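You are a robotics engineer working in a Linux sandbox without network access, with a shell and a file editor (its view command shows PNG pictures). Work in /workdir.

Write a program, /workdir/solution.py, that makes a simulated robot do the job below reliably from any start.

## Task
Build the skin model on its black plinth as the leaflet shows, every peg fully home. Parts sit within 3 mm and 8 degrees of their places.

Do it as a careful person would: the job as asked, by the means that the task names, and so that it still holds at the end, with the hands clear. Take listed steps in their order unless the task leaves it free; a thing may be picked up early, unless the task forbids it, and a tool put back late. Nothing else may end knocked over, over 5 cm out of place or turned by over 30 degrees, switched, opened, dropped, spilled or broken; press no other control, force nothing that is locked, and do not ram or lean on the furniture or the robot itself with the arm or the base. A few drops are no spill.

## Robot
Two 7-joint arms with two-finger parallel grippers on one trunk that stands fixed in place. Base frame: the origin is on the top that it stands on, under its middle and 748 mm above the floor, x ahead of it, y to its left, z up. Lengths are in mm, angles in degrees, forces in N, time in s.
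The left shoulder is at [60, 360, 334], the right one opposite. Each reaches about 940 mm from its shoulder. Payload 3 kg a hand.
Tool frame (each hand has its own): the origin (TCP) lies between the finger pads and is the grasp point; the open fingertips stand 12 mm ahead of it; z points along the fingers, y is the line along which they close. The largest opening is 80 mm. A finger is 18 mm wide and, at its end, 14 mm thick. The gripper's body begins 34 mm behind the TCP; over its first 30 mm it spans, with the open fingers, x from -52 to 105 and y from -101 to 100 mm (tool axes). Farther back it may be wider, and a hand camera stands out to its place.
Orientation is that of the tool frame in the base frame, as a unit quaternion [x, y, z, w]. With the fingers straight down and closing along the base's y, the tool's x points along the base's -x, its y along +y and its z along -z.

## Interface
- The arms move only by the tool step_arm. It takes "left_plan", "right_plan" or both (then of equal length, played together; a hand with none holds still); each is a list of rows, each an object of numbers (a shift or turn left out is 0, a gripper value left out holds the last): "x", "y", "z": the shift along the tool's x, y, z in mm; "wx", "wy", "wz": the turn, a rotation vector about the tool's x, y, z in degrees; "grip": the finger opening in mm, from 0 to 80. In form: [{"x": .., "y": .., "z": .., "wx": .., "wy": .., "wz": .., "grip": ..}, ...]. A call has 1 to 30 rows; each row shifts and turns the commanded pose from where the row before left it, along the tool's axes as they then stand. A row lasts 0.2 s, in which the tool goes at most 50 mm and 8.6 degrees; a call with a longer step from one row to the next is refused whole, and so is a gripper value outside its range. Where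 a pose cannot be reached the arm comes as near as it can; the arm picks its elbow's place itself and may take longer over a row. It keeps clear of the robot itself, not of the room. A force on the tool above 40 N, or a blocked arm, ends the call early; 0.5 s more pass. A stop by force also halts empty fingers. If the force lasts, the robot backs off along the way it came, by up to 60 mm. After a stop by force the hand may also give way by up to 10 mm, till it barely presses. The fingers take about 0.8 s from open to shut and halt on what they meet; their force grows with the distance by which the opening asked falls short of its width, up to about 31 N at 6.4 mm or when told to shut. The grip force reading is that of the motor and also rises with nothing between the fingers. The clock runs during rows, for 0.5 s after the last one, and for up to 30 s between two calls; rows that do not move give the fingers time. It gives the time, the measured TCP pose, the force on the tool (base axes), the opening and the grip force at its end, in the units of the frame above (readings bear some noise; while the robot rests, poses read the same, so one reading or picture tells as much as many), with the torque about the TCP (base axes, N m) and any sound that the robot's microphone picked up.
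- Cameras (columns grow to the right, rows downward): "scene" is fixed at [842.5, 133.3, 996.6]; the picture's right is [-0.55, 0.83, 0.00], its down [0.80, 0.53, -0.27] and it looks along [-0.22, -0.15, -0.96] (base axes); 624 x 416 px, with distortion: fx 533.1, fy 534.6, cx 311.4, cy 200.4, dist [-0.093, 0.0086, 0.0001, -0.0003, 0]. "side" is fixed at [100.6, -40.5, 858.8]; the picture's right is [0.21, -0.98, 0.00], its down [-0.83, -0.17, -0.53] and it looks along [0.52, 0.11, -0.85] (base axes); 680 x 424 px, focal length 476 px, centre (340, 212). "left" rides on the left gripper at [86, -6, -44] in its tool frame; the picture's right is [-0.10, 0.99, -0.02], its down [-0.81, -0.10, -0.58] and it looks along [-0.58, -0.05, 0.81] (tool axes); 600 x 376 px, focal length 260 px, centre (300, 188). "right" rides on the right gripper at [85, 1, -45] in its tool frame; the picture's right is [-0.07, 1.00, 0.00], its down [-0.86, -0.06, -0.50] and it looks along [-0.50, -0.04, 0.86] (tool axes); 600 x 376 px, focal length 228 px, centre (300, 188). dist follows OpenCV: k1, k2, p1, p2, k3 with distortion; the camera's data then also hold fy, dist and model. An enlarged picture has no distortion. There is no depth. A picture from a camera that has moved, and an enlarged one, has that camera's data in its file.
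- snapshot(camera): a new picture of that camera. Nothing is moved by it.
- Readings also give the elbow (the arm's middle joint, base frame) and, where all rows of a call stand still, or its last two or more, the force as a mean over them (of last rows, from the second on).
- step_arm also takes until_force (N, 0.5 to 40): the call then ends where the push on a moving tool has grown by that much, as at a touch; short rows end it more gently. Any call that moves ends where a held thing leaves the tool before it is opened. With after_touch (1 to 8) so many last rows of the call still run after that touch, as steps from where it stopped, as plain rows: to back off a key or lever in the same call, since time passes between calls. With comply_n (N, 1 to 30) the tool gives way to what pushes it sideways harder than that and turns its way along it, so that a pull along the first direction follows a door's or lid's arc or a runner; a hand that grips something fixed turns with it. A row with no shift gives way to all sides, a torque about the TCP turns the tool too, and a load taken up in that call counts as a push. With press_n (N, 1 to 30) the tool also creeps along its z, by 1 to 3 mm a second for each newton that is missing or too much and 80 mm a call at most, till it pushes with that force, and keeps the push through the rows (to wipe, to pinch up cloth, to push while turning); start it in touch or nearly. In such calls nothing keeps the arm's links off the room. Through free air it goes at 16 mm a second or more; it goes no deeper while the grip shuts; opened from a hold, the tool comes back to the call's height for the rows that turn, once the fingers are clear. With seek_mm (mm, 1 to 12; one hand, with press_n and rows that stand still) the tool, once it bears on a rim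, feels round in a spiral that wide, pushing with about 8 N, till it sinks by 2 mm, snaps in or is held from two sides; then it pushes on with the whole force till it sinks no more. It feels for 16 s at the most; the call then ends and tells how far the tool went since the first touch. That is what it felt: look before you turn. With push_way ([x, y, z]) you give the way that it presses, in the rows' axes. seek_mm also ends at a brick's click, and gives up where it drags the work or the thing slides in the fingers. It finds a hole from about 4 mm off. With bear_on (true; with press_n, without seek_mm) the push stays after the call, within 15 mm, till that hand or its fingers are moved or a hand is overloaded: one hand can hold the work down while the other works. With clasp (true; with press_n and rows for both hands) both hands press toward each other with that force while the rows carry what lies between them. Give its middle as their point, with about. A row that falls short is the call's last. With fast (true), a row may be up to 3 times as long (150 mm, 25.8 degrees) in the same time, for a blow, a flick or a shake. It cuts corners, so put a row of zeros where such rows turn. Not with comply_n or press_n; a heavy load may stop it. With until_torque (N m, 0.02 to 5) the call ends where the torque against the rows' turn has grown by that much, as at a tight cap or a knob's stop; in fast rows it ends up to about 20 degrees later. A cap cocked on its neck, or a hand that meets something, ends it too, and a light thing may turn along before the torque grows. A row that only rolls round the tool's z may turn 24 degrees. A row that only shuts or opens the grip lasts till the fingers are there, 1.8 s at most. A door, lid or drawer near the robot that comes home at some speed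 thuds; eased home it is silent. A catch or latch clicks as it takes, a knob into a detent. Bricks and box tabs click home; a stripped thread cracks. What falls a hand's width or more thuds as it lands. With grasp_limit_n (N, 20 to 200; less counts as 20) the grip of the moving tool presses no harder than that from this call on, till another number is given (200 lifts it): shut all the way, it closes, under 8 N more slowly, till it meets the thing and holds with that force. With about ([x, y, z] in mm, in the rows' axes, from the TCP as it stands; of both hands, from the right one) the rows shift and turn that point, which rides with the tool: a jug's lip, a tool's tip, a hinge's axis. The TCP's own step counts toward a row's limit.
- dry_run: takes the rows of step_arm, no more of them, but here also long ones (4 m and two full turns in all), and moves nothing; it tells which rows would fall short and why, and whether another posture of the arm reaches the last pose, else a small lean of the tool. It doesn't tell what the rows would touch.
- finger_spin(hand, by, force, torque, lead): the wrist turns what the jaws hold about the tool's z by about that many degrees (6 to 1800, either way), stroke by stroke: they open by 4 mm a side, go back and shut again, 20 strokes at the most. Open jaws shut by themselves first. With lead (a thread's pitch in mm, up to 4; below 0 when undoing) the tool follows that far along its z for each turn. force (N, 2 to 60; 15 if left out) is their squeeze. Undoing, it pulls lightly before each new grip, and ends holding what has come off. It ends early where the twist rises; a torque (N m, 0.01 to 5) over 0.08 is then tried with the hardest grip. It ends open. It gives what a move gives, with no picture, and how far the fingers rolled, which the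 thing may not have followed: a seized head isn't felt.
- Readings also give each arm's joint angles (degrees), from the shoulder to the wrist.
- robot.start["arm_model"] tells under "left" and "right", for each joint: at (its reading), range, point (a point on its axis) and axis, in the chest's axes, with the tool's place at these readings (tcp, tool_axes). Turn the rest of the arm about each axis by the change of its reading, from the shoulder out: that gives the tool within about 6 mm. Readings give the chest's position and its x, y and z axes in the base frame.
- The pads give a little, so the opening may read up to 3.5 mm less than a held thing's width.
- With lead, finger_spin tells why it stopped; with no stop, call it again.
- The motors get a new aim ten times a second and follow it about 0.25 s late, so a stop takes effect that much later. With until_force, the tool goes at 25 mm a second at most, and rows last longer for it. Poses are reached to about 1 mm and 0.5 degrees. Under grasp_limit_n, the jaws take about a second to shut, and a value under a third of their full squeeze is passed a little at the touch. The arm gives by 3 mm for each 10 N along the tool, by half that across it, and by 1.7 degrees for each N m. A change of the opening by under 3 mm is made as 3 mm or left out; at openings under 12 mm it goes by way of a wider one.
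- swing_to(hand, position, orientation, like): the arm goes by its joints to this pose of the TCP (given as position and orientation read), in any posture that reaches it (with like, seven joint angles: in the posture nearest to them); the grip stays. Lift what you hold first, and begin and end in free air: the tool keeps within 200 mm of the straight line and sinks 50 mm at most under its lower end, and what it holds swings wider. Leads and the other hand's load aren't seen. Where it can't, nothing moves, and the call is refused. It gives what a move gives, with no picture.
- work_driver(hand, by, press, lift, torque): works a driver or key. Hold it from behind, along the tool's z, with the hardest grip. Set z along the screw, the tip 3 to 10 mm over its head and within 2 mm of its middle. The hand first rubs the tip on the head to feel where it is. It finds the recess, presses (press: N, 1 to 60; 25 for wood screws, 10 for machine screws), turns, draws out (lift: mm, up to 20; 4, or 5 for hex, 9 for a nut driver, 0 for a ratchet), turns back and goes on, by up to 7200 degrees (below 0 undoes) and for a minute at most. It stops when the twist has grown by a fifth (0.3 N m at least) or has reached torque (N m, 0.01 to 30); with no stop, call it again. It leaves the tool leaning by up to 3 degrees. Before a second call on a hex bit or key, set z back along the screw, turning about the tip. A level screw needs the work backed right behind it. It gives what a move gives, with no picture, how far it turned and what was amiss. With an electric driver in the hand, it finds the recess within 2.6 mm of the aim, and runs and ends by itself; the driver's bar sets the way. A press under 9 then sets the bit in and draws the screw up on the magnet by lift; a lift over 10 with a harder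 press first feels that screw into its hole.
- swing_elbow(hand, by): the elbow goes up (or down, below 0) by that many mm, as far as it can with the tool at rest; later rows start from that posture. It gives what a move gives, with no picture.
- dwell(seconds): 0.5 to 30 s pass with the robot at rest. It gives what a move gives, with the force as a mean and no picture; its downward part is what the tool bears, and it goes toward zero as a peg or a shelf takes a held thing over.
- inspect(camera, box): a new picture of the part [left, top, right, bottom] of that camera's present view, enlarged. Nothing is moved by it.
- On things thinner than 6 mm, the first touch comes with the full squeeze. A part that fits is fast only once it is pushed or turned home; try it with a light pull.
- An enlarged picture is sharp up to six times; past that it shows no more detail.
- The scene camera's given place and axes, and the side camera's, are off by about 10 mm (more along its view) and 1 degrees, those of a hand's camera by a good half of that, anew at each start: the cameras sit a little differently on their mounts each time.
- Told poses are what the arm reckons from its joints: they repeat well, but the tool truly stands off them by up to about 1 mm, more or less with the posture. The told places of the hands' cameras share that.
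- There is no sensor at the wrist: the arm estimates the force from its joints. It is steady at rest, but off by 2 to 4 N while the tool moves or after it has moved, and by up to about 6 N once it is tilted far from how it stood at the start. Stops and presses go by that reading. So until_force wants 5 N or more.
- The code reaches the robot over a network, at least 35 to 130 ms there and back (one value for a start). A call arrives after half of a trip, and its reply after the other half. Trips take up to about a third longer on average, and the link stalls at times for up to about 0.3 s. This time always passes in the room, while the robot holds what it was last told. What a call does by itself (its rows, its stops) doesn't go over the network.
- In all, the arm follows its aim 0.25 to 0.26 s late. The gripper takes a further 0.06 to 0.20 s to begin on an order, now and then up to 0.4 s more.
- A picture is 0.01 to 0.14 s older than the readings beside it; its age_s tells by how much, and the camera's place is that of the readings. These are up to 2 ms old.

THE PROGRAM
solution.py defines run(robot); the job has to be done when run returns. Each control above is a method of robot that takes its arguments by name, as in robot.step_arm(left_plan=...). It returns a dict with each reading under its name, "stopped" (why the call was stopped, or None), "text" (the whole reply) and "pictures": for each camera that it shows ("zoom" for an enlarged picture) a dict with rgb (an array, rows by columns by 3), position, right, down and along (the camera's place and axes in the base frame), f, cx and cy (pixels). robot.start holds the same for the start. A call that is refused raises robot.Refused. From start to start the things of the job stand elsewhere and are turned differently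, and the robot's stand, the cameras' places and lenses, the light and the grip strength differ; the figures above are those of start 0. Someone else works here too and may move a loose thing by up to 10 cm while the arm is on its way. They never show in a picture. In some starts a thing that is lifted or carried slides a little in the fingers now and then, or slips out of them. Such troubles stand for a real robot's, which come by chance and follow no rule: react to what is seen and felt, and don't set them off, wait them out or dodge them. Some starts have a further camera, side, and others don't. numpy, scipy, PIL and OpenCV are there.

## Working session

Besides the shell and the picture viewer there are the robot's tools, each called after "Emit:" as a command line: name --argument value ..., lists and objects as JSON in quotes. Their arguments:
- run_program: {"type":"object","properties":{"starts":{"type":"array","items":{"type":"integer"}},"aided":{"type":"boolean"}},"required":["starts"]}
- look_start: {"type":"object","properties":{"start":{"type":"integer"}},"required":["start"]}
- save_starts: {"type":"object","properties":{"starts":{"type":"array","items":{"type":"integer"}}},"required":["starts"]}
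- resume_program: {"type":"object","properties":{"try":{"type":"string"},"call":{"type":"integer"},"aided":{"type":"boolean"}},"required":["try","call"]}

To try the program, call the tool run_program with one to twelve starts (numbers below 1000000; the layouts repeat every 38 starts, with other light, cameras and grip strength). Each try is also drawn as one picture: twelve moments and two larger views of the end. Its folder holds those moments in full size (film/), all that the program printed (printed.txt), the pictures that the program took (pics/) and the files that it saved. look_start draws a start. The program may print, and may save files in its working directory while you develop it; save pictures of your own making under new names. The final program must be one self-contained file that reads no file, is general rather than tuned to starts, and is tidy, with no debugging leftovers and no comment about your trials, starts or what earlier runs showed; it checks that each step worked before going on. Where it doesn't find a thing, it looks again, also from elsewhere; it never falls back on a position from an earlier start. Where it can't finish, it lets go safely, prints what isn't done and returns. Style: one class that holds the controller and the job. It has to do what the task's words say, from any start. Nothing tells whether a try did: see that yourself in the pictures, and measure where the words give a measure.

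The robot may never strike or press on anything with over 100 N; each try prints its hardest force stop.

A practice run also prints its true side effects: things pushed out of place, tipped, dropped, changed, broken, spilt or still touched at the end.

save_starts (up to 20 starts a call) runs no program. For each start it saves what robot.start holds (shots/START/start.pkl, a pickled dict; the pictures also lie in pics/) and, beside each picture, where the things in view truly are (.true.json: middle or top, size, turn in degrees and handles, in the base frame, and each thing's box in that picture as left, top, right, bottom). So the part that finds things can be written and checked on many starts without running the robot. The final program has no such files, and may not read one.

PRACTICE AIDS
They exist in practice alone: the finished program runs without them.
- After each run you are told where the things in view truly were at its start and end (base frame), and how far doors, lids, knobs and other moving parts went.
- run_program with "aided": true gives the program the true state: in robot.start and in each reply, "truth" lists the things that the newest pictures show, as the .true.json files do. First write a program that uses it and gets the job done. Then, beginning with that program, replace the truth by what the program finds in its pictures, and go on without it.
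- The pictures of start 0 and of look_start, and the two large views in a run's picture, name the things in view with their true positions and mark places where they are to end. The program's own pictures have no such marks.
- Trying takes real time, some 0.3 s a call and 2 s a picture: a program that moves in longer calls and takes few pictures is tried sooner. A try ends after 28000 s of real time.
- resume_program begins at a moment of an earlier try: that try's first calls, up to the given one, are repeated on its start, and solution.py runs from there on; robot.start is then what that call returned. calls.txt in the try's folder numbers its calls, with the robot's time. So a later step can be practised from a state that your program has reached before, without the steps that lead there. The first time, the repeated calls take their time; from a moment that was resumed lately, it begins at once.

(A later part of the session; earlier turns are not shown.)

```bash
cd /workdir && ls && wc -l src/*.py && cat build.sh debug.py /tmp/x.py && cat src/10_geometry.py src/20_arm.py
```

```text
__pycache__
ba.py
build.sh
core.py
d.sh
debug.py
dev.py
ed.py
mont.py
offline.py
par.sh
pics
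rect.py
runs
shots
show.py
solution.py
src
start0
t.py
t2.py
t3.py
tr.py
v
w
  227 src/10_geometry.py
   85 src/20_arm.py
  217 src/30_pictures.py
   44 src/35_parts.py
   75 src/40_class.py
  312 src/50_seeing.py
  114 src/60_moving.py
  164 src/70_planning.py
  222 src/80_job.py
 1460 total
#!/bin/bash
cd /workdir && cat src/*.py > core.py && python3 -c "import core" && cat core.py debug.py $1 > solution.py


import time as _time, pickle as _pickle, copy as _copy, traceback as _tb
np.set_printoptions(precision=1, suppress=True, linewidth=200)
def _d(a, b):
    o = inverse(a) @ b
    return np.r_[o[:3, 3], np.degrees(rotation_between(UPRIGHT, o))]
class Debug(SkinModelBuilder):
    def __init__(s, r):
        s.t0 = _time.time(); s.f = open('dbg.txt', 'w'); s.meta = []; s.marks = []; s.ncall = 0
        super().__init__(r)
        _pickle.dump({k: v for k, v in r.start.items() if k != 'pictures'}, open('start.pkl', 'wb'))
    def log(s, *a): print('%4d %4d #%d' % (_time.time() - s.t0, s.state['time'], len(s.meta)), *a, file=s.f, flush=True)
    def mem(s): return _copy.deepcopy({k: v for k, v in vars(s).items() if k not in ('robot', 'f', 'meta', 'marks', 'shapes', 'state', 'arms', 'table', 'bare')} | {'state': {k: v for k, v in s.state.items() if k.startswith(('left', 'right', 'time'))}})
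    def as_view(s, hand, p):
        s.meta.append((hand, {k: v for k, v in p.items() if k != 'rgb'}, s.mem()))
        return super().as_view(hand, p)
    def command(s, control, **k):
        def c(**k):
            r = control(**k); h = k.get('hand') or ('left' if 'left_plan' in k else 'right')
            if r['stopped']: s.log('   stop', h, r['stopped'][:75], np.array(r[h + '_position']), np.array(r[h + '_ft_force']))
            return r
        return super().command(c, **k)
    def survey(s, *a):
        s.log('survey'); super().survey(*a); s.log('surveyed; missing', [n for n in PARTS if n not in s.poses], 'unbuilt', s.unbuilt())
        s.marks.append(('survey', len(s.meta), s.mem(), s.table, s.bare))
    def detect(s, views, n):
        r = super().detect(views, n); s.log('   detect', n, *([s.middle(n), 'up %.2f' % s.poses[n][2, 2], 'cred %.2f' % s.credibility(views, n)] if n in s.poses else ['NONE'])); return r
    def is_still_there(s, views, n):
        r = super().is_still_there(views, n); c = s.credibility(views, n)
        if not r or c < .5: s.log('   still', n, r, '%.2f' % c)
        return r
    def transfer(s, p):
        g = inverse(p.pose) @ p.pick.tool
        s.log('PLAN %s->%s %s c%.1f x%.0f z%.0f p%.0f o%.0f/%.0f' % (p.name, p.seat.host, p.hand, p.cost, g[0, 3], g[2, 3], np.degrees(np.arccos(np.clip(-g[2, 2], -1, 1))), p.pick.opening, p.place.opening), s.middle(p.name))
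        super().transfer(p)
    def locate_closely(s, hand, n, views):
        a = s.poses[n]; super().locate_closely(hand, n, views); s.log('   close', _d(a, s.poses[n]), '%.2f' % s.credibility(views[-1:], n))
    def credibility(s, views, n):
        s.cred = super().credibility(views, n); return s.cred
    def watch(s, hand, *a):
        super().watch(hand, *a); s.log('   watch', s.tool(hand)[:3, 3], 'gap', s.gap(OTHER[hand]))
    def measure(s, n, seat, *a):
        p = s.poses[n]
        try: return super().measure(n, seat, *a)
        finally: s.log('   meas', _d(p, s.poses[n]), 'seat', _d(s.poses[seat.host] @ seat.pose, s.poses[n]), '%.2f' % s.cred)
_si = Setback.__init__
def run(robot):
    b = Debug(robot)
    Setback.__init__ = lambda e, *a: (b.log('SETBACK', *a), _si(e, *a))[1]
    try: b.build()
    except Exception: b.log(_tb.format_exc()); print(_tb.format_exc()[-600:])
    finally:
        b.log('end'); _pickle.dump((b.meta, b.marks), open('meta.pkl', 'wb'))
ROUNDS=3
"""Builds the skin model on its plinth, in the order that the leaflet gives.

The hand cameras are calibrated on the board.  Every part is found by its colour and outline and
located by fitting its shape to the edges in several pictures.  One hand sets each part while the
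other watches.  Lengths are in mm, angles in degrees, poses are 4 x 4 matrices in the base frame.
"""
import contextlib
import itertools
from types import SimpleNamespace as Record

import cv2
import numpy as np
from scipy import ndimage
from scipy.spatial import ConvexHull
from scipy.spatial.transform import Rotation


# ---------------------------------------------------------------- poses

def frame(position=(0, 0, 0), rotation=np.eye(3)):
    pose = np.eye(4)
    pose[:3, :3], pose[:3, 3] = rotation, position
    return pose


def turn(axis, degrees):
    axis = np.eye(3)['xyz'.index(axis)] if isinstance(axis, str) else axis
    return frame(rotation=cv2.Rodrigues(axis * np.radians(degrees))[0])


def inverse(pose):
    return frame(-pose[:3, 3] @ pose[:3, :3], pose[:3, :3].T)


def apply(pose, points):
    return np.asarray(points, float) @ pose[:3, :3].T + pose[:3, 3]


def raised(pose, height):
    return frame((0, 0, height)) @ pose


def unit(vectors):
    return vectors / np.maximum(np.linalg.norm(vectors, axis=-1, keepdims=True), 1e-9)


def rotation_between(a, b):
    """The rotation vector (base axes, radians) that turns pose a into pose b."""
    return Rotation.from_matrix(b[..., :3, :3] @ np.swapaxes(a[..., :3, :3], -1, -2)).as_rotvec()


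def separation(a, b):
    """Distance and angle between two poses."""
    return np.linalg.norm(a[:3, 3] - b[:3, 3]), np.degrees(np.linalg.norm(rotation_between(a, b)))


def nudged(pose, step, pivot):
    """The pose shifted by step[:3] and turned about the pivot by the rotation vector step[3:]."""
    rotation = cv2.Rodrigues(np.array(step[3:], float))[0]
    return frame(pivot + step[:3] - rotation @ pivot, rotation) @ pose


def aligning(a, b):
    """The shortest turn that takes direction a to direction b."""
    return frame(rotation=Rotation.align_vectors([b], [a])[0].as_matrix())


def fingers_down(yaw, pitch=0):
    return turn('z', yaw) @ turn('y', 180 + pitch)


def between(a, b, pace, long_way=False):
    """Poses after a, up to b, at most `pace` mm and 7 degrees apart.  They turn about the vertical
    either way round, and lean over by the shortest way."""
    x, y, z, w = Rotation.from_rotvec(rotation_between(a, b)).as_quat()
    yaw = np.degrees(2 * np.arctan2(z, w))
    yaw -= np.copysign(360, yaw) * long_way
    shift, lean = b[:3, 3] - a[:3, 3], rotation_between(a, turn('z', -yaw) @ b)
    count = int(max(np.linalg.norm(shift) / pace, np.hypot(yaw, np.degrees(np.linalg.norm(lean))) / 7)) + 1
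    return [frame(a[:3, 3] + shift * t, (turn('z', yaw * t) @ turn(lean, np.degrees(t)) @ a)[:3, :3])
            for t in np.arange(1, count + 1) / count]


# ---------------------------------------------------------------- shapes

def box(x, y, z):
    return np.array(list(itertools.product(x, y, z)), float)


def slab(length, width, height, x=0, y=0):
    return box((x - length / 2, x + length / 2), (y - width / 2, y + width / 2), (0, height))


def circle(x, y, z, radius, count=20):
    angle = np.arange(count) * 2 * np.pi / count
    return np.c_[x + radius * np.cos(angle), y + radius * np.sin(angle), np.full(count, z)]


def lathe(*profile, x=0, y=0):
    """A convex solid of revolution, from (height, radius) pairs."""
    return np.vstack([circle(x, y, z, radius) for z, radius in profile])


def stud(x, y, z):
    return lathe((z - 1, 3.9), (z + 6.3, 3.9), (z + 8, 2.7), x=x, y=y)


def peg(x=0):
    return lathe((0, 2.7), (1.6, 3.85), (13, 3.85), x=x)


def vessel_loop():
    rings = [apply(frame((0, 0, 56)) @ turn('y', -a), circle(10, 0, 0, 3.5)) for a in range(0, 181, 30)]
    return ([peg(-10), peg(10), box((-16, 16), (-5.8, 5.8), (12.2, 17.8))]
            + [lathe((17, 3.5), (56, 3.5), x=x) for x in (-10, 10)]
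            + [np.vstack(pair) for pair in zip(rings, rings[1:])])


def depth_outside(shape, points):
    """How far the points (in the shape's own frame) lie outside it, at the least."""
    heights = points @ shape.planes[:, :3].T + shape.planes[:, 3]
    return np.maximum.reduceat(heights, shape.starts, axis=-1).min(-1)


def solid(pieces, spacing, holes=()):
    """A shape made of convex pieces.  Each row of `edges` is a point on an edge, the edge's
    direction and the normals of the two faces that meet there; hole mouths count as edges."""
    planes, edges = [], []
    for corners in pieces:
        hull = ConvexHull(corners)
        planes.append(np.unique(hull.equations.round(5), axis=0))
        for i, neighbours in enumerate(hull.neighbors):
            for k, j in enumerate(neighbours):
                left, right = hull.equations[i, :3], hull.equations[j, :3]
                if j > i and left @ right < 0.9999:
                    a, b = corners[np.delete(hull.simplices[i], k)]
                    count = max(1, round(np.linalg.norm(b - a) / spacing))
                    points = a + np.outer((np.arange(count) + 0.5) / count, b - a)
                    edges.append(np.c_[points, np.tile(np.r_[unit(b - a), left, right], (count, 1))])
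    for hole in holes:
        rim, up = circle(*hole), np.array([0, 0, 1 if hole[2] else -1])
        edges.append(np.c_[rim, unit(np.cross(up, rim - hole[:3])), np.tile(up, (len(rim), 2))])
    edges, corners = np.vstack(edges).reshape(-1, 4, 3), np.vstack(pieces)
    low, high = corners.min(0), corners.max(0)
    shape = Record(edges=edges, planes=np.vstack(planes), low=low, high=high,
                   starts=np.cumsum([0] + [len(p) for p in planes[:-1]]), middle=(low + high) / 2,
                   radius=np.linalg.norm(high - low) / 2, corners=corners[ConvexHull(corners).vertices])
    skin = np.vstack([corners, edges[:, 0]])
    shape.skin = skin[np.unique((skin / 3).round(), axis=0, return_index=True)[1]]
    cloud = np.random.default_rng(0).uniform(low - 7, high + 7, (12000, 3))
    depth = depth_outside(shape, cloud)
    shape.inner, shape.halo = cloud[abs(depth + 3.2) < 2][:90], cloud[abs(depth - 5.5) < 1.5][:90]
    return shape


def scaled(shape, scale):
    copy = Record(**{key: value * scale for key, value in vars(shape).items()})
    copy.starts, copy.planes = shape.starts, shape.planes * [1, 1, 1, scale]
    copy.edges = shape.edges * [[scale], [1], [1], [1]]
    return copy


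def height_range(bodies):
    """The lowest and the highest point of a list of (shape, pose)."""
    heights = np.concatenate([apply(pose, shape.corners)[:, 2] for shape, pose in bodies])
    return heights.min(), heights.max()


def clearance(these, those, enough=30):
    """The least distance between two lists of (shape, pose); it is not followed beyond `enough`."""
    least = enough
    for pair in itertools.product(these, those):
        (a, pose_a), (b, pose_b) = pair
        if np.linalg.norm(apply(pose_a, a.middle) - apply(pose_b, b.middle)) < a.radius + b.radius + least:
            for (shape, pose), (other, place) in pair, pair[::-1]:
                points = apply(inverse(pose) @ place, other.skin)
                points = points[(abs(points - shape.middle) < shape.high - shape.middle + max(least, 0)).all(1)]
                if len(points):
                    least = min(least, depth_outside(shape, points).min())
    return least


def screened(shape, pose, points, eye, margin):
    """Which of the points the shape, grown by the margin, hides from the eye."""
    hidden = np.zeros(len(points), bool)
    points, eye = apply(inverse(pose), points), apply(inverse(pose), eye)
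    rays, lengths = unit(eye - points), np.linalg.norm(eye - points, axis=1) - 30
    sides = (np.array([shape.low - 2 - margin, shape.high + 2 + margin])[:, None] - points) / (rays + 1e-12)
    near = np.maximum(sides.min(0).max(1), 0) < np.minimum(sides.max(0).min(1), lengths)
    if near.any():
        slopes = rays[near] @ shape.planes[:, :3].T + 1e-12
        hits = (margin - shape.planes[:, 3] - points[near] @ shape.planes[:, :3].T) / slopes
        enter = np.maximum.reduceat(np.where(slopes < 0, hits, 0), shape.starts, axis=1)
        leave = np.minimum.reduceat(np.where(slopes > 0, hits, np.inf), shape.starts, axis=1)
        hidden[near] = (enter < np.minimum(leave, lengths[near, None])).any(1)
    return hidden


# The kit at its nominal size.  x runs along the model, its front is at -y, z is up from each foot.
HOLDERS = [(180, 10, 14), (240, 10, 14), (300, 10, 14), (200, -70, 14), (280, -70, 14), (200, 90, 36)]
NERVE_OUTLINE = np.array([(17, 3), (23, 3), (29.5, 3), (32, 4.7), (35.5, 6.5), (39.5, 7.8), (43.5, 8.3), (48, 7.9),
                          (53, 6.3), (56.5, 4.3), (59, 1.5)])
SHAPES = {
    'board': solid([slab(660, 300, -8)], 12),
    'holders': solid([slab(44, 26, z, x, y) for x, y, z in HOLDERS] + [lathe((0, 5), (6, 5), (7, 4), x=280, y=90)], 5,
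                     [(x, 10, 14, 4.3) for x in (180, 240, 300)] + [(200, 90, 36, 3.2)]
                     + [(x, -70, 14, 4.3) for x in (190, 210, 270, 290)]),
    'plinth': solid([slab(270, 90, 18), stud(-85, 12, 18), stud(60, 12, 18)], 6),
    'fat': solid([slab(240, 58, 28), stud(-90, 15, 28), stud(50, 15, 28)], 4,
                 [(x, -14, 28, 4.2) for x in (-105, -85, -55, -35, 8, 55, 98)] + [(x, 12, 0, 4.2) for x in (-85, 60)]),
    'dermis': solid([slab(240, 28, 60), stud(-60, 0, 60), stud(95, 0, 60)], 4, [(x, 0, 0, 4.2) for x in (-90, 50)]),
    'epidermis': solid([slab(240, 28, 16), stud(-100, 0, 16), stud(-10, 0, 16)], 4,
                       [(x, 0, 0, 4.2) for x in (-60, 95)]),
    'horny': solid([slab(160, 28, 14), lathe((13, 8.5), (15, 8.5), (16.3, 6), (17, 2), x=55)], 4,
                   [(x, 0, 0, 4.2) for x in (-60, 30)]),
    'vein': solid(vessel_loop(), 2),
    'nerve': solid([peg(), lathe((12, 7), (15, 7)), lathe((14, 3), (31, 3)), lathe(*NERVE_OUTLINE[2:])], 2),
    'sweat': solid([peg(), lathe((12, 7), (15, 7)), lathe((14, 3), (83, 3)),
                    lathe((16, 5.5), (20, 8.3), (25, 10), (29, 10.2), (34, 9), (38, 7.3), (40, 5))], 2),
    'follicle': solid([peg(), lathe((12, 6), (17, 10), (24, 11.4), (35, 8.4)), lathe((34, 8.4), (48, 8.3)),
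                       lathe((47, 6), (77, 6), (78, 5.2))], 2, [(0, 0, 78, 3.9)]),
    'oil': solid([lathe((0, 11.7), (1, 12.5), (13, 12.5), (14, 11.7))], 2, [(0, 0, 14, 6.4)]),
    'hair': solid([lathe((0, 1.5), (1.5, 2.5), (80, 2.5), (95, 1.2))], 2),
}
SHAPES['artery'] = SHAPES['vein']
LEAFLET = solid([np.vstack([box((-195, 0), (-220, 220), (0,)), box((-195, -150), (-220, 220), (266,))])], 8)
TABLE = solid([slab(3000, 3000, -60)], 3000)


# ---------------------------------------------------------------- the robot's build

HANDS = ('left', 'right')
OTHER = {'left': 'right', 'right': 'left'}
SIDE = {'left': 1, 'right': -1}

# In the tool frame: body, box on its back, camera and its stalk, flange, last link and its button.
PALM = solid([np.vstack([box((-20, 20), (-103, 103), (-34,)), box((-24, 24), (-103, 103), (-110,)),
                         box((-32, 32), (-25, 25), (-94, -110))]),
              box((-53, -20), (-18, 18), (-43, -82)),
              np.array([(x, y, z) for x, z in ((68, -58), (97, -41), (116, -68), (88, -90)) for y in (-22, 22)]),
              np.vstack([box((25,), (-12, 12), (-84, -102)), box((85,), (-12, 12), (-62, -82))]),
              circle(0, 0, 0, 47, 10).repeat(2, 0) + [(0, 0, -108), (0, 0, -175)] * 10,
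              box((-30, 30), (-100, 100), (-110, -155))], 15)
FINGER = solid([np.vstack([box((-9, 9), (0, 14.5), (-7, 9)), box((-6.5, 6.5), (0, 14.5), (12,))]),
                np.vstack([box((-9, 9), (7, 15.5), (-4,)), box((-10.5, 10.5), (11, 26.5), (-21, -34))])], 6)
KNUCKLE = solid([np.vstack([circle(0, 0, z, radius, 8) for z, radius in ((-66, 30), (-28, 70), (28, 70), (66, 30))])], 25)


def gripper(tool, gap):
    """The gripper as (shape, pose) pairs."""
    return [(PALM, tool)] + [(FINGER, tool @ turn('z', a) @ frame((0, gap / 2, 0))) for a in (0, 180)]


def read_arm(model, chest):
    axes = unit(np.array(model['axis'], float) @ chest[:3, :3].T)
    cross = np.array([np.cross(np.eye(3), axis) for axis in axes])
    limits = np.array(model['range'], float)
    return Record(at=np.array(model['at'], float), axes=axes, points=apply(chest, model['point']), cross=cross,
                  low=limits[:, 0], high=limits[:, 1],
                  tool=chest @ frame(model['tcp'], Rotation.from_matrix(np.array(model['tool_axes']).T).as_matrix()))


def forward(arm, joints):
    """For rows of joint angles: the tool's poses, and each joint's axis and a point on it."""
    angles = np.radians(np.atleast_2d(joints) - arm.at)[:, :, None, None]
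    links = np.tile(np.eye(4), (len(angles), 7, 1, 1))
    links[..., :3, :3] += np.sin(angles) * arm.cross + (1 - np.cos(angles)) * (arm.cross @ arm.cross)
    links[..., :3, 3] = arm.points - np.einsum('njab,jb->nja', links[..., :3, :3], arm.points)
    for j in range(1, 7):
        links[:, j] = links[:, j - 1] @ links[:, j]
    return (links[:, 6] @ arm.tool, np.einsum('njab,jb->nja', links[..., :3, :3], arm.axes),
            np.einsum('njab,jb->nja', links[..., :3, :3], arm.points) + links[..., :3, 3])


def reach(arm, poses, joints, rounds=40, ease=0.25):
    """Joint angles for the poses, searched from the given ones, and how many degrees they keep
    from the limits (-1 where the pose isn't reached).  `ease` draws the elbow up."""
    poses, joints = np.array(poses), np.array(joints, float)
    for step in range(rounds + 1):
        tools, axes, points = forward(arm, joints)
        error = np.c_[(poses[:, :3, 3] - tools[:, :3, 3]) / 300, rotation_between(tools, poses)]
        if step == rounds:
            break
        columns = np.concatenate([np.cross(axes, tools[:, None, :3, 3] - points) / 300, axes], 2)
        wish = np.clip(joints, arm.low + 25, arm.high - 25) - joints * [1, 1, 1.5, 1, 1.1, 1, 1]
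        wish = np.radians(wish) * ease * (step < rounds - 6)
        rest = error - np.einsum('nja,nj->na', columns, wish)
        gram = np.swapaxes(columns, 1, 2) @ columns + 0.002 * np.eye(6)
        change = np.degrees(wish + (columns @ np.linalg.solve(gram, rest[..., None]))[..., 0])
        joints += change / np.maximum(1, np.abs(change).max(1, keepdims=True) / 20)
        joints = np.clip(joints, arm.low, arm.high)
    margin = np.minimum(joints - arm.low, arm.high - joints).min(1)
    margin = np.minimum(margin, joints[:, 3] - 32)      # the elbow is not to be stretched out
    return joints, np.where(np.abs(error).max(1) < 0.003, margin, -1)


def postures(arm, tools):
    """The easiest elbow-up joint angles for each tool pose, and their margins."""
    tools = np.array(tools)
    x, y, _ = (tools[:, :3, 3] - arm.points[0]).T
    bearings = np.degrees(np.arctan2(y, x)) * arm.axes[0, 2]
    seeds = [(bearing, 15, 0, 110, 0, 55, roll) for bearing in bearings for roll in (-150, -45, 60)]
    joints, margins = reach(arm, tools.repeat(3, axis=0), seeds, 30)
    best = margins.reshape(-1, 3).argmax(1) + 3 * np.arange(len(tools))
    return joints[best], margins[best]


def limb(arm, joints):
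    """The arm from its elbow to its wrist, as a string of (shape, pose) beads."""
    elbow, wrist, _, last = forward(arm, joints)[2][0, 3:]
    places = [*np.linspace(elbow, wrist, 7), last - 106 * forward(arm, joints)[0][0, :3, 2]]
    return [(KNUCKLE, frame(place)) for place in places]
```

```bash
cd /workdir && cat src/30_pictures.py src/35_parts.py src/40_class.py
```

```text
# ---------------------------------------------------------------- pictures

# Hue, saturation and brightness, with the bare table as neutral and of brightness 1.
COLOURS = {
    'board': ((160, 225), (0.12, 0.48), (0.5, 9)),
    'plinth': ((-90, 400), (-1, 0.35), (-1, 0.56)),
    'fat': ((37, 60), (0.33, 2), (0.3, 9)),
    'dermis': ((-38, 13), (0.15, 0.45), (0.25, 9)),
    'epidermis': ((0, 29), (0.28, 0.66), (0.15, 9)),
    'horny': ((13, 54), (0.11, 0.4), (0.3, 9)),
    'artery': ((-14, 9), (0.44, 2), (0.15, 9)),
    'vein': ((208, 238), (0.48, 2), (0.2, 9)),
    'nerve': ((-90, 400), (-1, 0.15), (0.5, 9)),
    'sweat': ((125, 168), (0.32, 2), (0.2, 9)),
    'follicle': ((256, 302), (0.26, 2), (0.25, 9)),
    'oil': ((19, 38), (0.54, 2), (0.25, 9)),
    'hair': ((-90, 400), (-1, 0.45), (-1, 0.85)),
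    'table': ((-90, 400), (-1, 0.12), (0.48, 9)),
}
PROFILE = 22        # the most steps that are taken to either side of an edge


def read_camera(picture):
    axes = Rotation.from_matrix(np.array([picture['right'], picture['down'], picture['along']]).T)
    return Record(pose=frame(picture['position'], axes.as_matrix()), f=float(picture['f']),
                  centre=np.array([picture['cx'], picture['cy']]) - 0.5, size=np.array(picture['rgb'].shape[1::-1]))


def develop(view, white):
    """Prepares a picture: `tones` for finding edges, `hsv` for telling colours."""
    rgb = view.rgb.astype(np.float32)
    soft = cv2.GaussianBlur(rgb, (0, 0), 0.7)
    red, green, blue = soft.transpose(2, 0, 1)
    view.tones = np.dstack([rgb.mean(2) + 25, 1.5 * (red - green), 1.2 * (blue - green)])
    view.hsv = cv2.cvtColor(soft / white.astype(np.float32), cv2.COLOR_RGB2HSV)
    view.hsv[..., 0] = (view.hsv[..., 0] + 50) % 360 - 50
    view.masks = {}


def grain(view):
    """For each pixel, the direction across the edge there as a vector at twice its angle, up to 1 long."""
    if 'grain' not in view.masks:
        size = view.f / 250
        tones = cv2.GaussianBlur(view.tones, (0, 0), 0.7 * size)
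        down, right = np.array(np.gradient(tones, axis=(0, 1))) / tones[..., :1] * np.float32(size)
        doubled = np.dstack([(right ** 2 - down ** 2).sum(2), 2 * (right * down).sum(2)])
        slope = np.linalg.norm(doubled, axis=2) ** 0.5
        crest = slope - cv2.morphologyEx(slope, cv2.MORPH_OPEN, np.ones((2 * int(1.5 * size) + 1,) * 2, np.uint8))
        view.masks['grain'] = unit(doubled) * np.clip(3 * (crest - 0.7 * np.median(slope)) / (slope + 0.02), 0, 1)[..., None]
    return view.masks['grain']


def colour_mask(view, name):
    """How well each pixel has the thing's colour, from 0 to 255."""
    if name not in view.masks:
        mask = 255
        for channel, (low, high), soft in zip(view.hsv.transpose(2, 0, 1), COLOURS[name], (8, 0.08, 0.14)):
            mask = mask * np.clip(np.minimum(channel - low, high - channel) / soft + 0.5, 0, 1)
        brightness, width = view.hsv[..., 2], 2 * int(view.f / 32) + 1
        if name == 'hair':          # a thin streak that is darker than both its sides
            beside = cv2.morphologyEx(brightness, cv2.MORPH_CLOSE, np.ones((width, width), np.uint8))
            mask = mask * np.clip((0.85 - brightness / (beside + 1e-3)) / 0.15, 0, 1)
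        if name == 'nerve':         # as pale as the table, but never far from an edge
            edges = np.linalg.norm(cv2.GaussianBlur(grain(view), (0, 0), width / 16), axis=2) > 0.3
            mask = mask * cv2.dilate(np.uint8(edges), np.ones((width, width), np.uint8))
        view.masks[name] = mask.astype(np.uint8)
    return view.masks[name]


def project(view, points):
    """Pixels of the points, their depths, and which of them lie in the picture."""
    local = apply(inverse(view.pose), points)
    depth = np.maximum(local[..., 2], 1)
    pixels = view.f * local[..., :2] / depth[..., None] + view.centre
    return pixels, depth, (depth > 20) & (pixels > 3).all(-1) & (pixels < view.size - 4).all(-1)


def sample(image, pixels):
    flat = pixels.reshape(len(pixels), -1, 2).astype(np.float32)
    values = cv2.remap(image, flat, None, cv2.INTER_LINEAR, borderMode=cv2.BORDER_REPLICATE)
    return values.reshape(pixels.shape[:-1] + image.shape[2:]).astype(np.float32)


def in_sight(view, points, screens):
    seen = project(view, points)[2]
    for shape, pose in view.screens + screens:
        if seen.any():
            seen[seen] = ~screened(shape, pose, points[seen], view.pose[:3, 3], 2 if shape is PALM or shape is FINGER else -0.7)
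    return seen


def visible_edges(view, shape, pose, screens):
    """Points on the shape's edges that show in the view, the edges' directions (with the shape on
    their one and same side) and which of them lie on its silhouette."""
    points, directions, left, right = shape.edges.transpose(1, 0, 2)
    rays = unit(apply(inverse(pose), view.pose[:3, 3]) - points)
    facing = np.array([(left * rays).sum(1), (right * rays).sum(1)])
    bend = (left * right).sum(1)
    rim = facing[0] * facing[1] < 0
    across = np.cross(rays, directions)
    keep = (rim | (facing.min(0) > 0.08) & ((bend < 0.8) | (bend > 0.9999))) & (np.linalg.norm(across, axis=1) > 0.2)
    directions = directions * np.where((across * (left + right)).sum(1) < 0, -1, 1)[:, None]
    points, directions, rim = apply(pose, points[keep]), directions[keep] @ pose[:3, :3].T, rim[keep]
    seen = in_sight(view, points, screens)
    seen[seen] = ~screened(shape, pose, points[seen], view.pose[:3, 3], -0.06)
    return points[seen], directions[seen], rim[seen]


def match_edges(view, name, shape, pose, screens, span):
    """Seeks the picture's edges up to `span` mm beside the shape's.  Gives the edge points, the
    directions across them, the size of a pixel there, how far that way the likeliest edge lies and its
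    strength, and as a `profile` in steps of `stride` how likely an edge is at each distance."""
    points, directions, rim = visible_edges(view, shape, pose, screens)
    if len(points) < 4:
        return None
    across = unit(np.cross(view.pose[:3, 3] - points, directions))
    pixels = project(view, points)[0]
    along = unit(project(view, points + 0.1 * directions)[0] - pixels)
    shift = (project(view, points + 0.1 * across)[0] - pixels) * 10
    shift -= along * (shift * along).sum(1, keepdims=True)
    pixel = 1 / np.linalg.norm(shift, axis=1)
    count = int(np.clip(np.median(span / pixel) / 0.7, 4, PROFILE))
    stride, steps = np.maximum(span, 2.2 * pixel) / count, np.arange(-count - 3, count + 4)
    lines = pixels[:, None] + (stride[:, None] * steps)[..., None] * shift[:, None]
    tones = sample(view.tones, lines[:, :, None] + along[:, None, None] * [[-1.2], [0], [1.2]]).mean(2)
    slope = np.linalg.norm(tones[:, 3:-1] - tones[:, 1:-3], axis=2)
    before, peak, after = slope[:, :-2], slope[:, 1:-1], slope[:, 2:]
    strength = np.clip(np.log(50 * peak / tones[:, 3:-3, 0] + 1e-6) / 2.5, 0, 1.5) * (peak >= before) * (peak > after)
    colour = sample(colour_mask(view, name), lines) / 255 if name in COLOURS else np.zeros(lines.shape[:2])
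    colour_ends = np.clip(colour[:, :-6] + colour[:, 1:-5] - colour[:, 5:-1] - colour[:, 6:], -0.3, 1.5)
    merit = strength * (0.6 + colour_ends * rim[:, None])
    best = np.arange(len(points)), (merit * np.exp(-0.9 * (steps[3:-3] / count) ** 2)).argmax(1)
    fraction = np.clip(0.5 * (after - before)[best] / np.maximum((2 * peak - before - after)[best], 1e-6), -0.5, 0.5)
    return Record(points=points, across=across, pixel=pixel, offset=(best[1] - count + fraction) * stride,
                  strength=np.minimum(strength[best] * 2, 1), stride=stride,
                  profile=np.pad(np.sqrt(merit), ((0, 0), (PROFILE - count + 1,) * 2)))


def effect(match, axes):
    """How far each matched edge moves across itself for a shift along, or a turn about, the axes."""
    return np.c_[match.across @ axes[:3, :3], np.cross(match.points - axes[:3, 3], match.across) @ axes[:3, :3]]


def outline_match(views, profile, places, axis):
    """How well the views show a turned shape's outline, given as (height, radius) pairs, at each place."""
    total, count = np.zeros(len(places)), np.full(len(places), 1.5)
    height, radius = np.float32(profile[1:] + profile[:-1]).T / 2
    rise, swell = np.float32(profile[1:] - profile[:-1]).T
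    for view in views:
        pixels, _, seen = project(view, places)
        seen[seen] = gripper_mask(view)[tuple(pixels[seen, ::-1].astype(int).T)]
        for chunk in np.array_split(np.flatnonzero(seen), seen.sum() // 20000 + 1) if seen.any() else ():
            side = np.cross(axis, unit(places[chunk] - view.pose[:3, 3]))
            centre, up, out = (np.complex64(project(view, places[chunk] + way)[0] @ [[1], [1j]]) for way in (0, axis, unit(side)))
            flanks = []
            for way in (out - centre, centre - out):
                spots, run = centre + height * (up - centre) + radius * way, rise * (up - centre) + swell * way
                edges = sample(grain(view), np.dstack([spots.real, spots.imag])).view(np.complex64)[..., 0]
                flanks.append(-(edges * np.exp(-2j * np.angle(run))).real)
            weight = np.linalg.norm(side, axis=1)
            total[chunk] += weight * (np.minimum(*flanks) + sum(flanks)).mean(1) / 3
            count[chunk] += weight
    return total / count


def gripper_mask(view):
    """1 where the view is free of both grippers."""
    if 'free' not in view.masks:
        grid = np.stack(np.meshgrid(*(np.arange(2, n, 4) for n in view.size)), -1)
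        rays = unit(np.dstack([(grid - view.centre) / view.f, np.ones(grid.shape[:2])])).reshape(-1, 3)
        hidden = sum(screened(shape, pose, apply(view.pose, 330 * rays), view.pose[:3, 3], 3) for shape, pose in view.screens)
        view.masks['free'] = cv2.resize(np.uint8(hidden == 0).reshape(grid.shape[:2]), tuple(view.size))
    return view.masks['free']


# The space over the table in which things are sought, as a grid indexed by z, y, x.
CELL, GRID_ORIGIN, GRID_SIZE = 2.5, np.array([200, -680, -20]), (256, 544)


def grid_points(cells, height):
    return np.c_[np.asarray(cells)[:, ::-1] * CELL + GRID_ORIGIN[:2], np.full(len(cells), height)]


def agreement(views, name, heights):
    """For each cell at these heights, the share of the views that show the colour there."""
    votes = np.zeros((len(heights), GRID_SIZE[1], GRID_SIZE[0], 2), np.uint16)
    for view in views:
        layers = np.dstack([colour_mask(view, name) * gripper_mask(view), 255 * gripper_mask(view)])
        camera = np.array([[view.f, 0, view.centre[0]], [0, view.f, view.centre[1]], [0, 0, 1]]) @ inverse(view.pose)[:3]
        rows = np.arange(view.size[1])
        layers[view.pose[2, 2] + view.pose[2, 1] * (rows - view.centre[1]) / view.f > -0.3] = 0
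        for level, height in zip(votes, heights):
            plane = camera @ [[CELL, 0, GRID_ORIGIN[0]], [0, CELL, GRID_ORIGIN[1]], [0, 0, height], [0, 0, 1]]
            level += cv2.warpPerspective(layers, plane, GRID_SIZE, flags=cv2.INTER_LINEAR | cv2.WARP_INVERSE_MAP)
    return votes[..., 0] / np.maximum(votes[..., 1], np.float32(600))


def triangulated_features(views):
    """Places of the printed details that show in two views."""
    finder, places = cv2.SIFT_create(900, contrastThreshold=0.025), [np.zeros((0, 3))]
    features = []
    for view in views:
        spots, looks = finder.detectAndCompute(cv2.cvtColor(view.rgb, cv2.COLOR_RGB2GRAY), None)
        if len(spots) > 2:
            pixels = np.array([spot.pt for spot in spots])
            rays = np.c_[(pixels - view.centre) / view.f, np.ones(len(spots))] @ view.pose[:3, :3].T
            features.append((view.pose[:3, 3], unit(rays), looks))
    for (eye_a, rays_a, looks_a), (eye_b, rays_b, looks_b) in itertools.combinations(features, 2):
        pairs = [m for m, n in cv2.BFMatcher().knnMatch(looks_a, looks_b, k=2) if m.distance < 0.75 * n.distance]
        a, b = rays_a[[m.queryIdx for m in pairs]], rays_b[[m.trainIdx for m in pairs]]
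        normal, base = np.cross(a, b), eye_b - eye_a
        good = (np.linalg.norm(normal, axis=1) > 0.15) & (np.abs(unit(normal) @ base) < 1.5)
        distance = (np.cross(base, b[good]) * normal[good]).sum(1) / (normal[good] ** 2).sum(1)
        places.append(eye_a + a[good] * distance[:, None])
    return np.vstack(places)


# ---------------------------------------------------------------- what the leaflet shows

# Each part has a seat on its host, into which it sinks by `entry`.  `twins` are the turns that leave
# it the same, `flips` those that nearly do, `rests` the ways it can lie and `spares` the holders that
# take it.  A hold is the fingers' turn about the part, their place along and up it, and its width there.
UPRIGHT = np.eye(4)


def layer(title, host, seat, height, width, hold, by_stud=()):
    return Record(title=title, host=host, seat=seat, entry=8, height=height, round=False, twins=[UPRIGHT],
                  flips=[UPRIGHT] + [turn(axis, 180) for axis in 'xyz'], rests=[UPRIGHT, turn('x', 90)], spares=[],
                  holds=[(roll, x, hold, width) for x in (0, -18, 18, -36, 36) for roll in (0, 180)] + list(by_stud))


def vessel(title, x):
    return Record(title=title, host='fat', seat=(x, -14, 16), entry=12, height=70, round=False,
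                  twins=[UPRIGHT, turn('z', 180)], flips=[UPRIGHT, turn('x', 180)], spares=HOLDERS[3:5],
                  rests=[UPRIGHT, turn('x', 93), turn('y', 93)], holds=[(0, 0, 63, 7), (90, 0, 54, 27)])


def spindle(title, host, seat, entry, height, hold, width, spares, flips=()):
    return Record(title=title, host=host, seat=seat, entry=entry, height=height, round=True,
                  twins=[turn('z', angle) for angle in range(0, 360, 15)], flips=[UPRIGHT, *flips],
                  rests=[UPRIGHT, turn('x', 92)], spares=spares, holds=[(0, 0, hold, width)])


PARTS = {
    'fat': layer('fat layer', 'plinth', (0, 0, 18), 28, 58, 21),
    'vein': vessel('vein loop', -45),
    'artery': vessel('artery loop', -95),
    'nerve': spindle('nerve ending', 'fat', (98, -14, 16), 12, 59, 45, 16.5, HOLDERS[:3]),
    'sweat': spindle('sweat gland', 'fat', (55, -14, 16), 12, 83, 72, 6, HOLDERS[:3]),
    'follicle': spindle('hair follicle', 'fat', (8, -14, 16), 12, 78, 68, 12, HOLDERS[:3], [turn('x', 180)]),
    'oil': spindle('oil gland', 'follicle', (0, 0, 48), 30, 14, 15, 25, []),
    'hair': spindle('hair shaft', 'follicle', (0, 0, 50), 28, 95, 72, 5, HOLDERS[5:],
                    [frame((0, 0, z)) @ turn('x', angle) for z in range(-30, 31, 10) for angle in (0, 180)]),
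    'dermis': layer('dermis block', 'fat', (0, 15, 28), 60, 28, 58),
    'epidermis': layer('epidermis layer', 'dermis', (0, 0, 60), 16, 28, 16,
                       [(roll, -10, 29.5, 7.8) for roll in range(0, 360, 15)]),
    'horny': layer('horny layer', 'epidermis', (-40, 0, 16), 14, 28, 15),
}
LAYERS = ('fat', 'dermis', 'epidermis', 'horny')


# ---------------------------------------------------------------- the job

SWING_HEIGHT = 250      # over the table, for the lowest point of a hand that swings
CARRY_ROOM = 24         # kept between a load and all else
PITCHES = (0, 12, -12, 25, -25, 45, -45, 60, -60, 75, -75)
ROUNDS = 10             # of looking over the table and building on
PARKING = (400, 540, 330)
# The left camera's places when it surveys the table, with the hand's yaw and pitch; the right mirrors them.
SURVEY = [((430, 380, 320), 0, 18), ((570, 400, 300), 10, 40), ((520, 570, 330), -90, -5), ((710, 380, 320), -150, 8),
          ((720, 130, 320), -170, 10), ((540, 150, 340), -90, 25), ((360, 130, 350), 0, -20), ((520, 60, 320), 45, 5)]


class Setback(Exception):
    """A step did not go as planned."""


class SkinModelBuilder:
    def __init__(self, robot):
        self.robot = robot
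        self.state = dict(robot.start)
        self.rng = np.random.default_rng(0)
        chest = frame(self.state['chest position'], np.array(self.state['chest axes']).T)
        self.arms = {hand: read_arm(robot.start['arm_model'][hand], chest) for hand in HANDS}
        self.cameras = {hand: read_camera(robot.snapshot(camera=hand)['pictures'][hand]) for hand in HANDS}
        self.mounts = {hand: inverse(self.tool(hand)) @ self.cameras[hand].pose for hand in HANDS}
        self.mount_error = {hand: np.eye(4) for hand in HANDS}
        self.white = {hand: np.full(3, 140.0) for hand in HANDS}
        self.scale, self.shapes = 1.0, dict(SHAPES, leaflet=LEAFLET, table=TABLE)
        self.poses = {}
        self.table = self.bare = None       # which grid cells lie on the table, and which of them are free
        self.load = None                    # the part being held: its name, the hand and its pose in the tool

    def tool(self, hand):
        return frame(self.state[hand + '_position'], Rotation.from_quat(self.state[hand + '_orientation']).as_matrix())

    def gap(self, hand):
        return self.state[hand + '_finger_gap']

    def joints(self, hand):
        return np.array(self.state[hand + '_joint angles'], float)

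    def body(self, hand):
        return gripper(self.tool(hand), self.gap(hand)) + limb(self.arms[hand], self.joints(hand))

    def thing(self, name):
        return [(self.shapes[name], self.poses[name])]

    def things(self, *but):
        return [(self.shapes[name], pose) for name, pose in self.poses.items() if name not in but]

    def middle(self, name):
        return apply(self.poses[name], self.shapes[name].middle)

    def table_height(self):
        return self.poses['table'][2, 3]

    def seat(self, name):
        part = PARTS[name]
        return Record(host=part.host, pose=frame(np.multiply(part.seat, self.scale)), entry=part.entry * self.scale)

    def is_seated(self, name, seat):
        offset = inverse(self.poses[seat.host] @ seat.pose) @ self.poses[name]
        corners = self.shapes[name].corners
        sole = apply(offset, corners[corners[:, 2] < 0.1])
        straight = PARTS[name].round or min(separation(twin, offset)[1] for twin in PARTS[name].twins) < 6
        return straight and offset[2, 2] > 0.993 and np.hypot(*offset[:2, 3]) < 2.5 and sole[:, 2].max() < 1.8

    def is_built(self, name):
        """Whether a part is home in the model; true as well for all that is no part."""
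        return name not in PARTS or name in self.poses and self.is_built(PARTS[name].host) and self.is_seated(name, self.seat(name))

    def unbuilt(self):
        return [name for name in PARTS if not self.is_built(name)]
```

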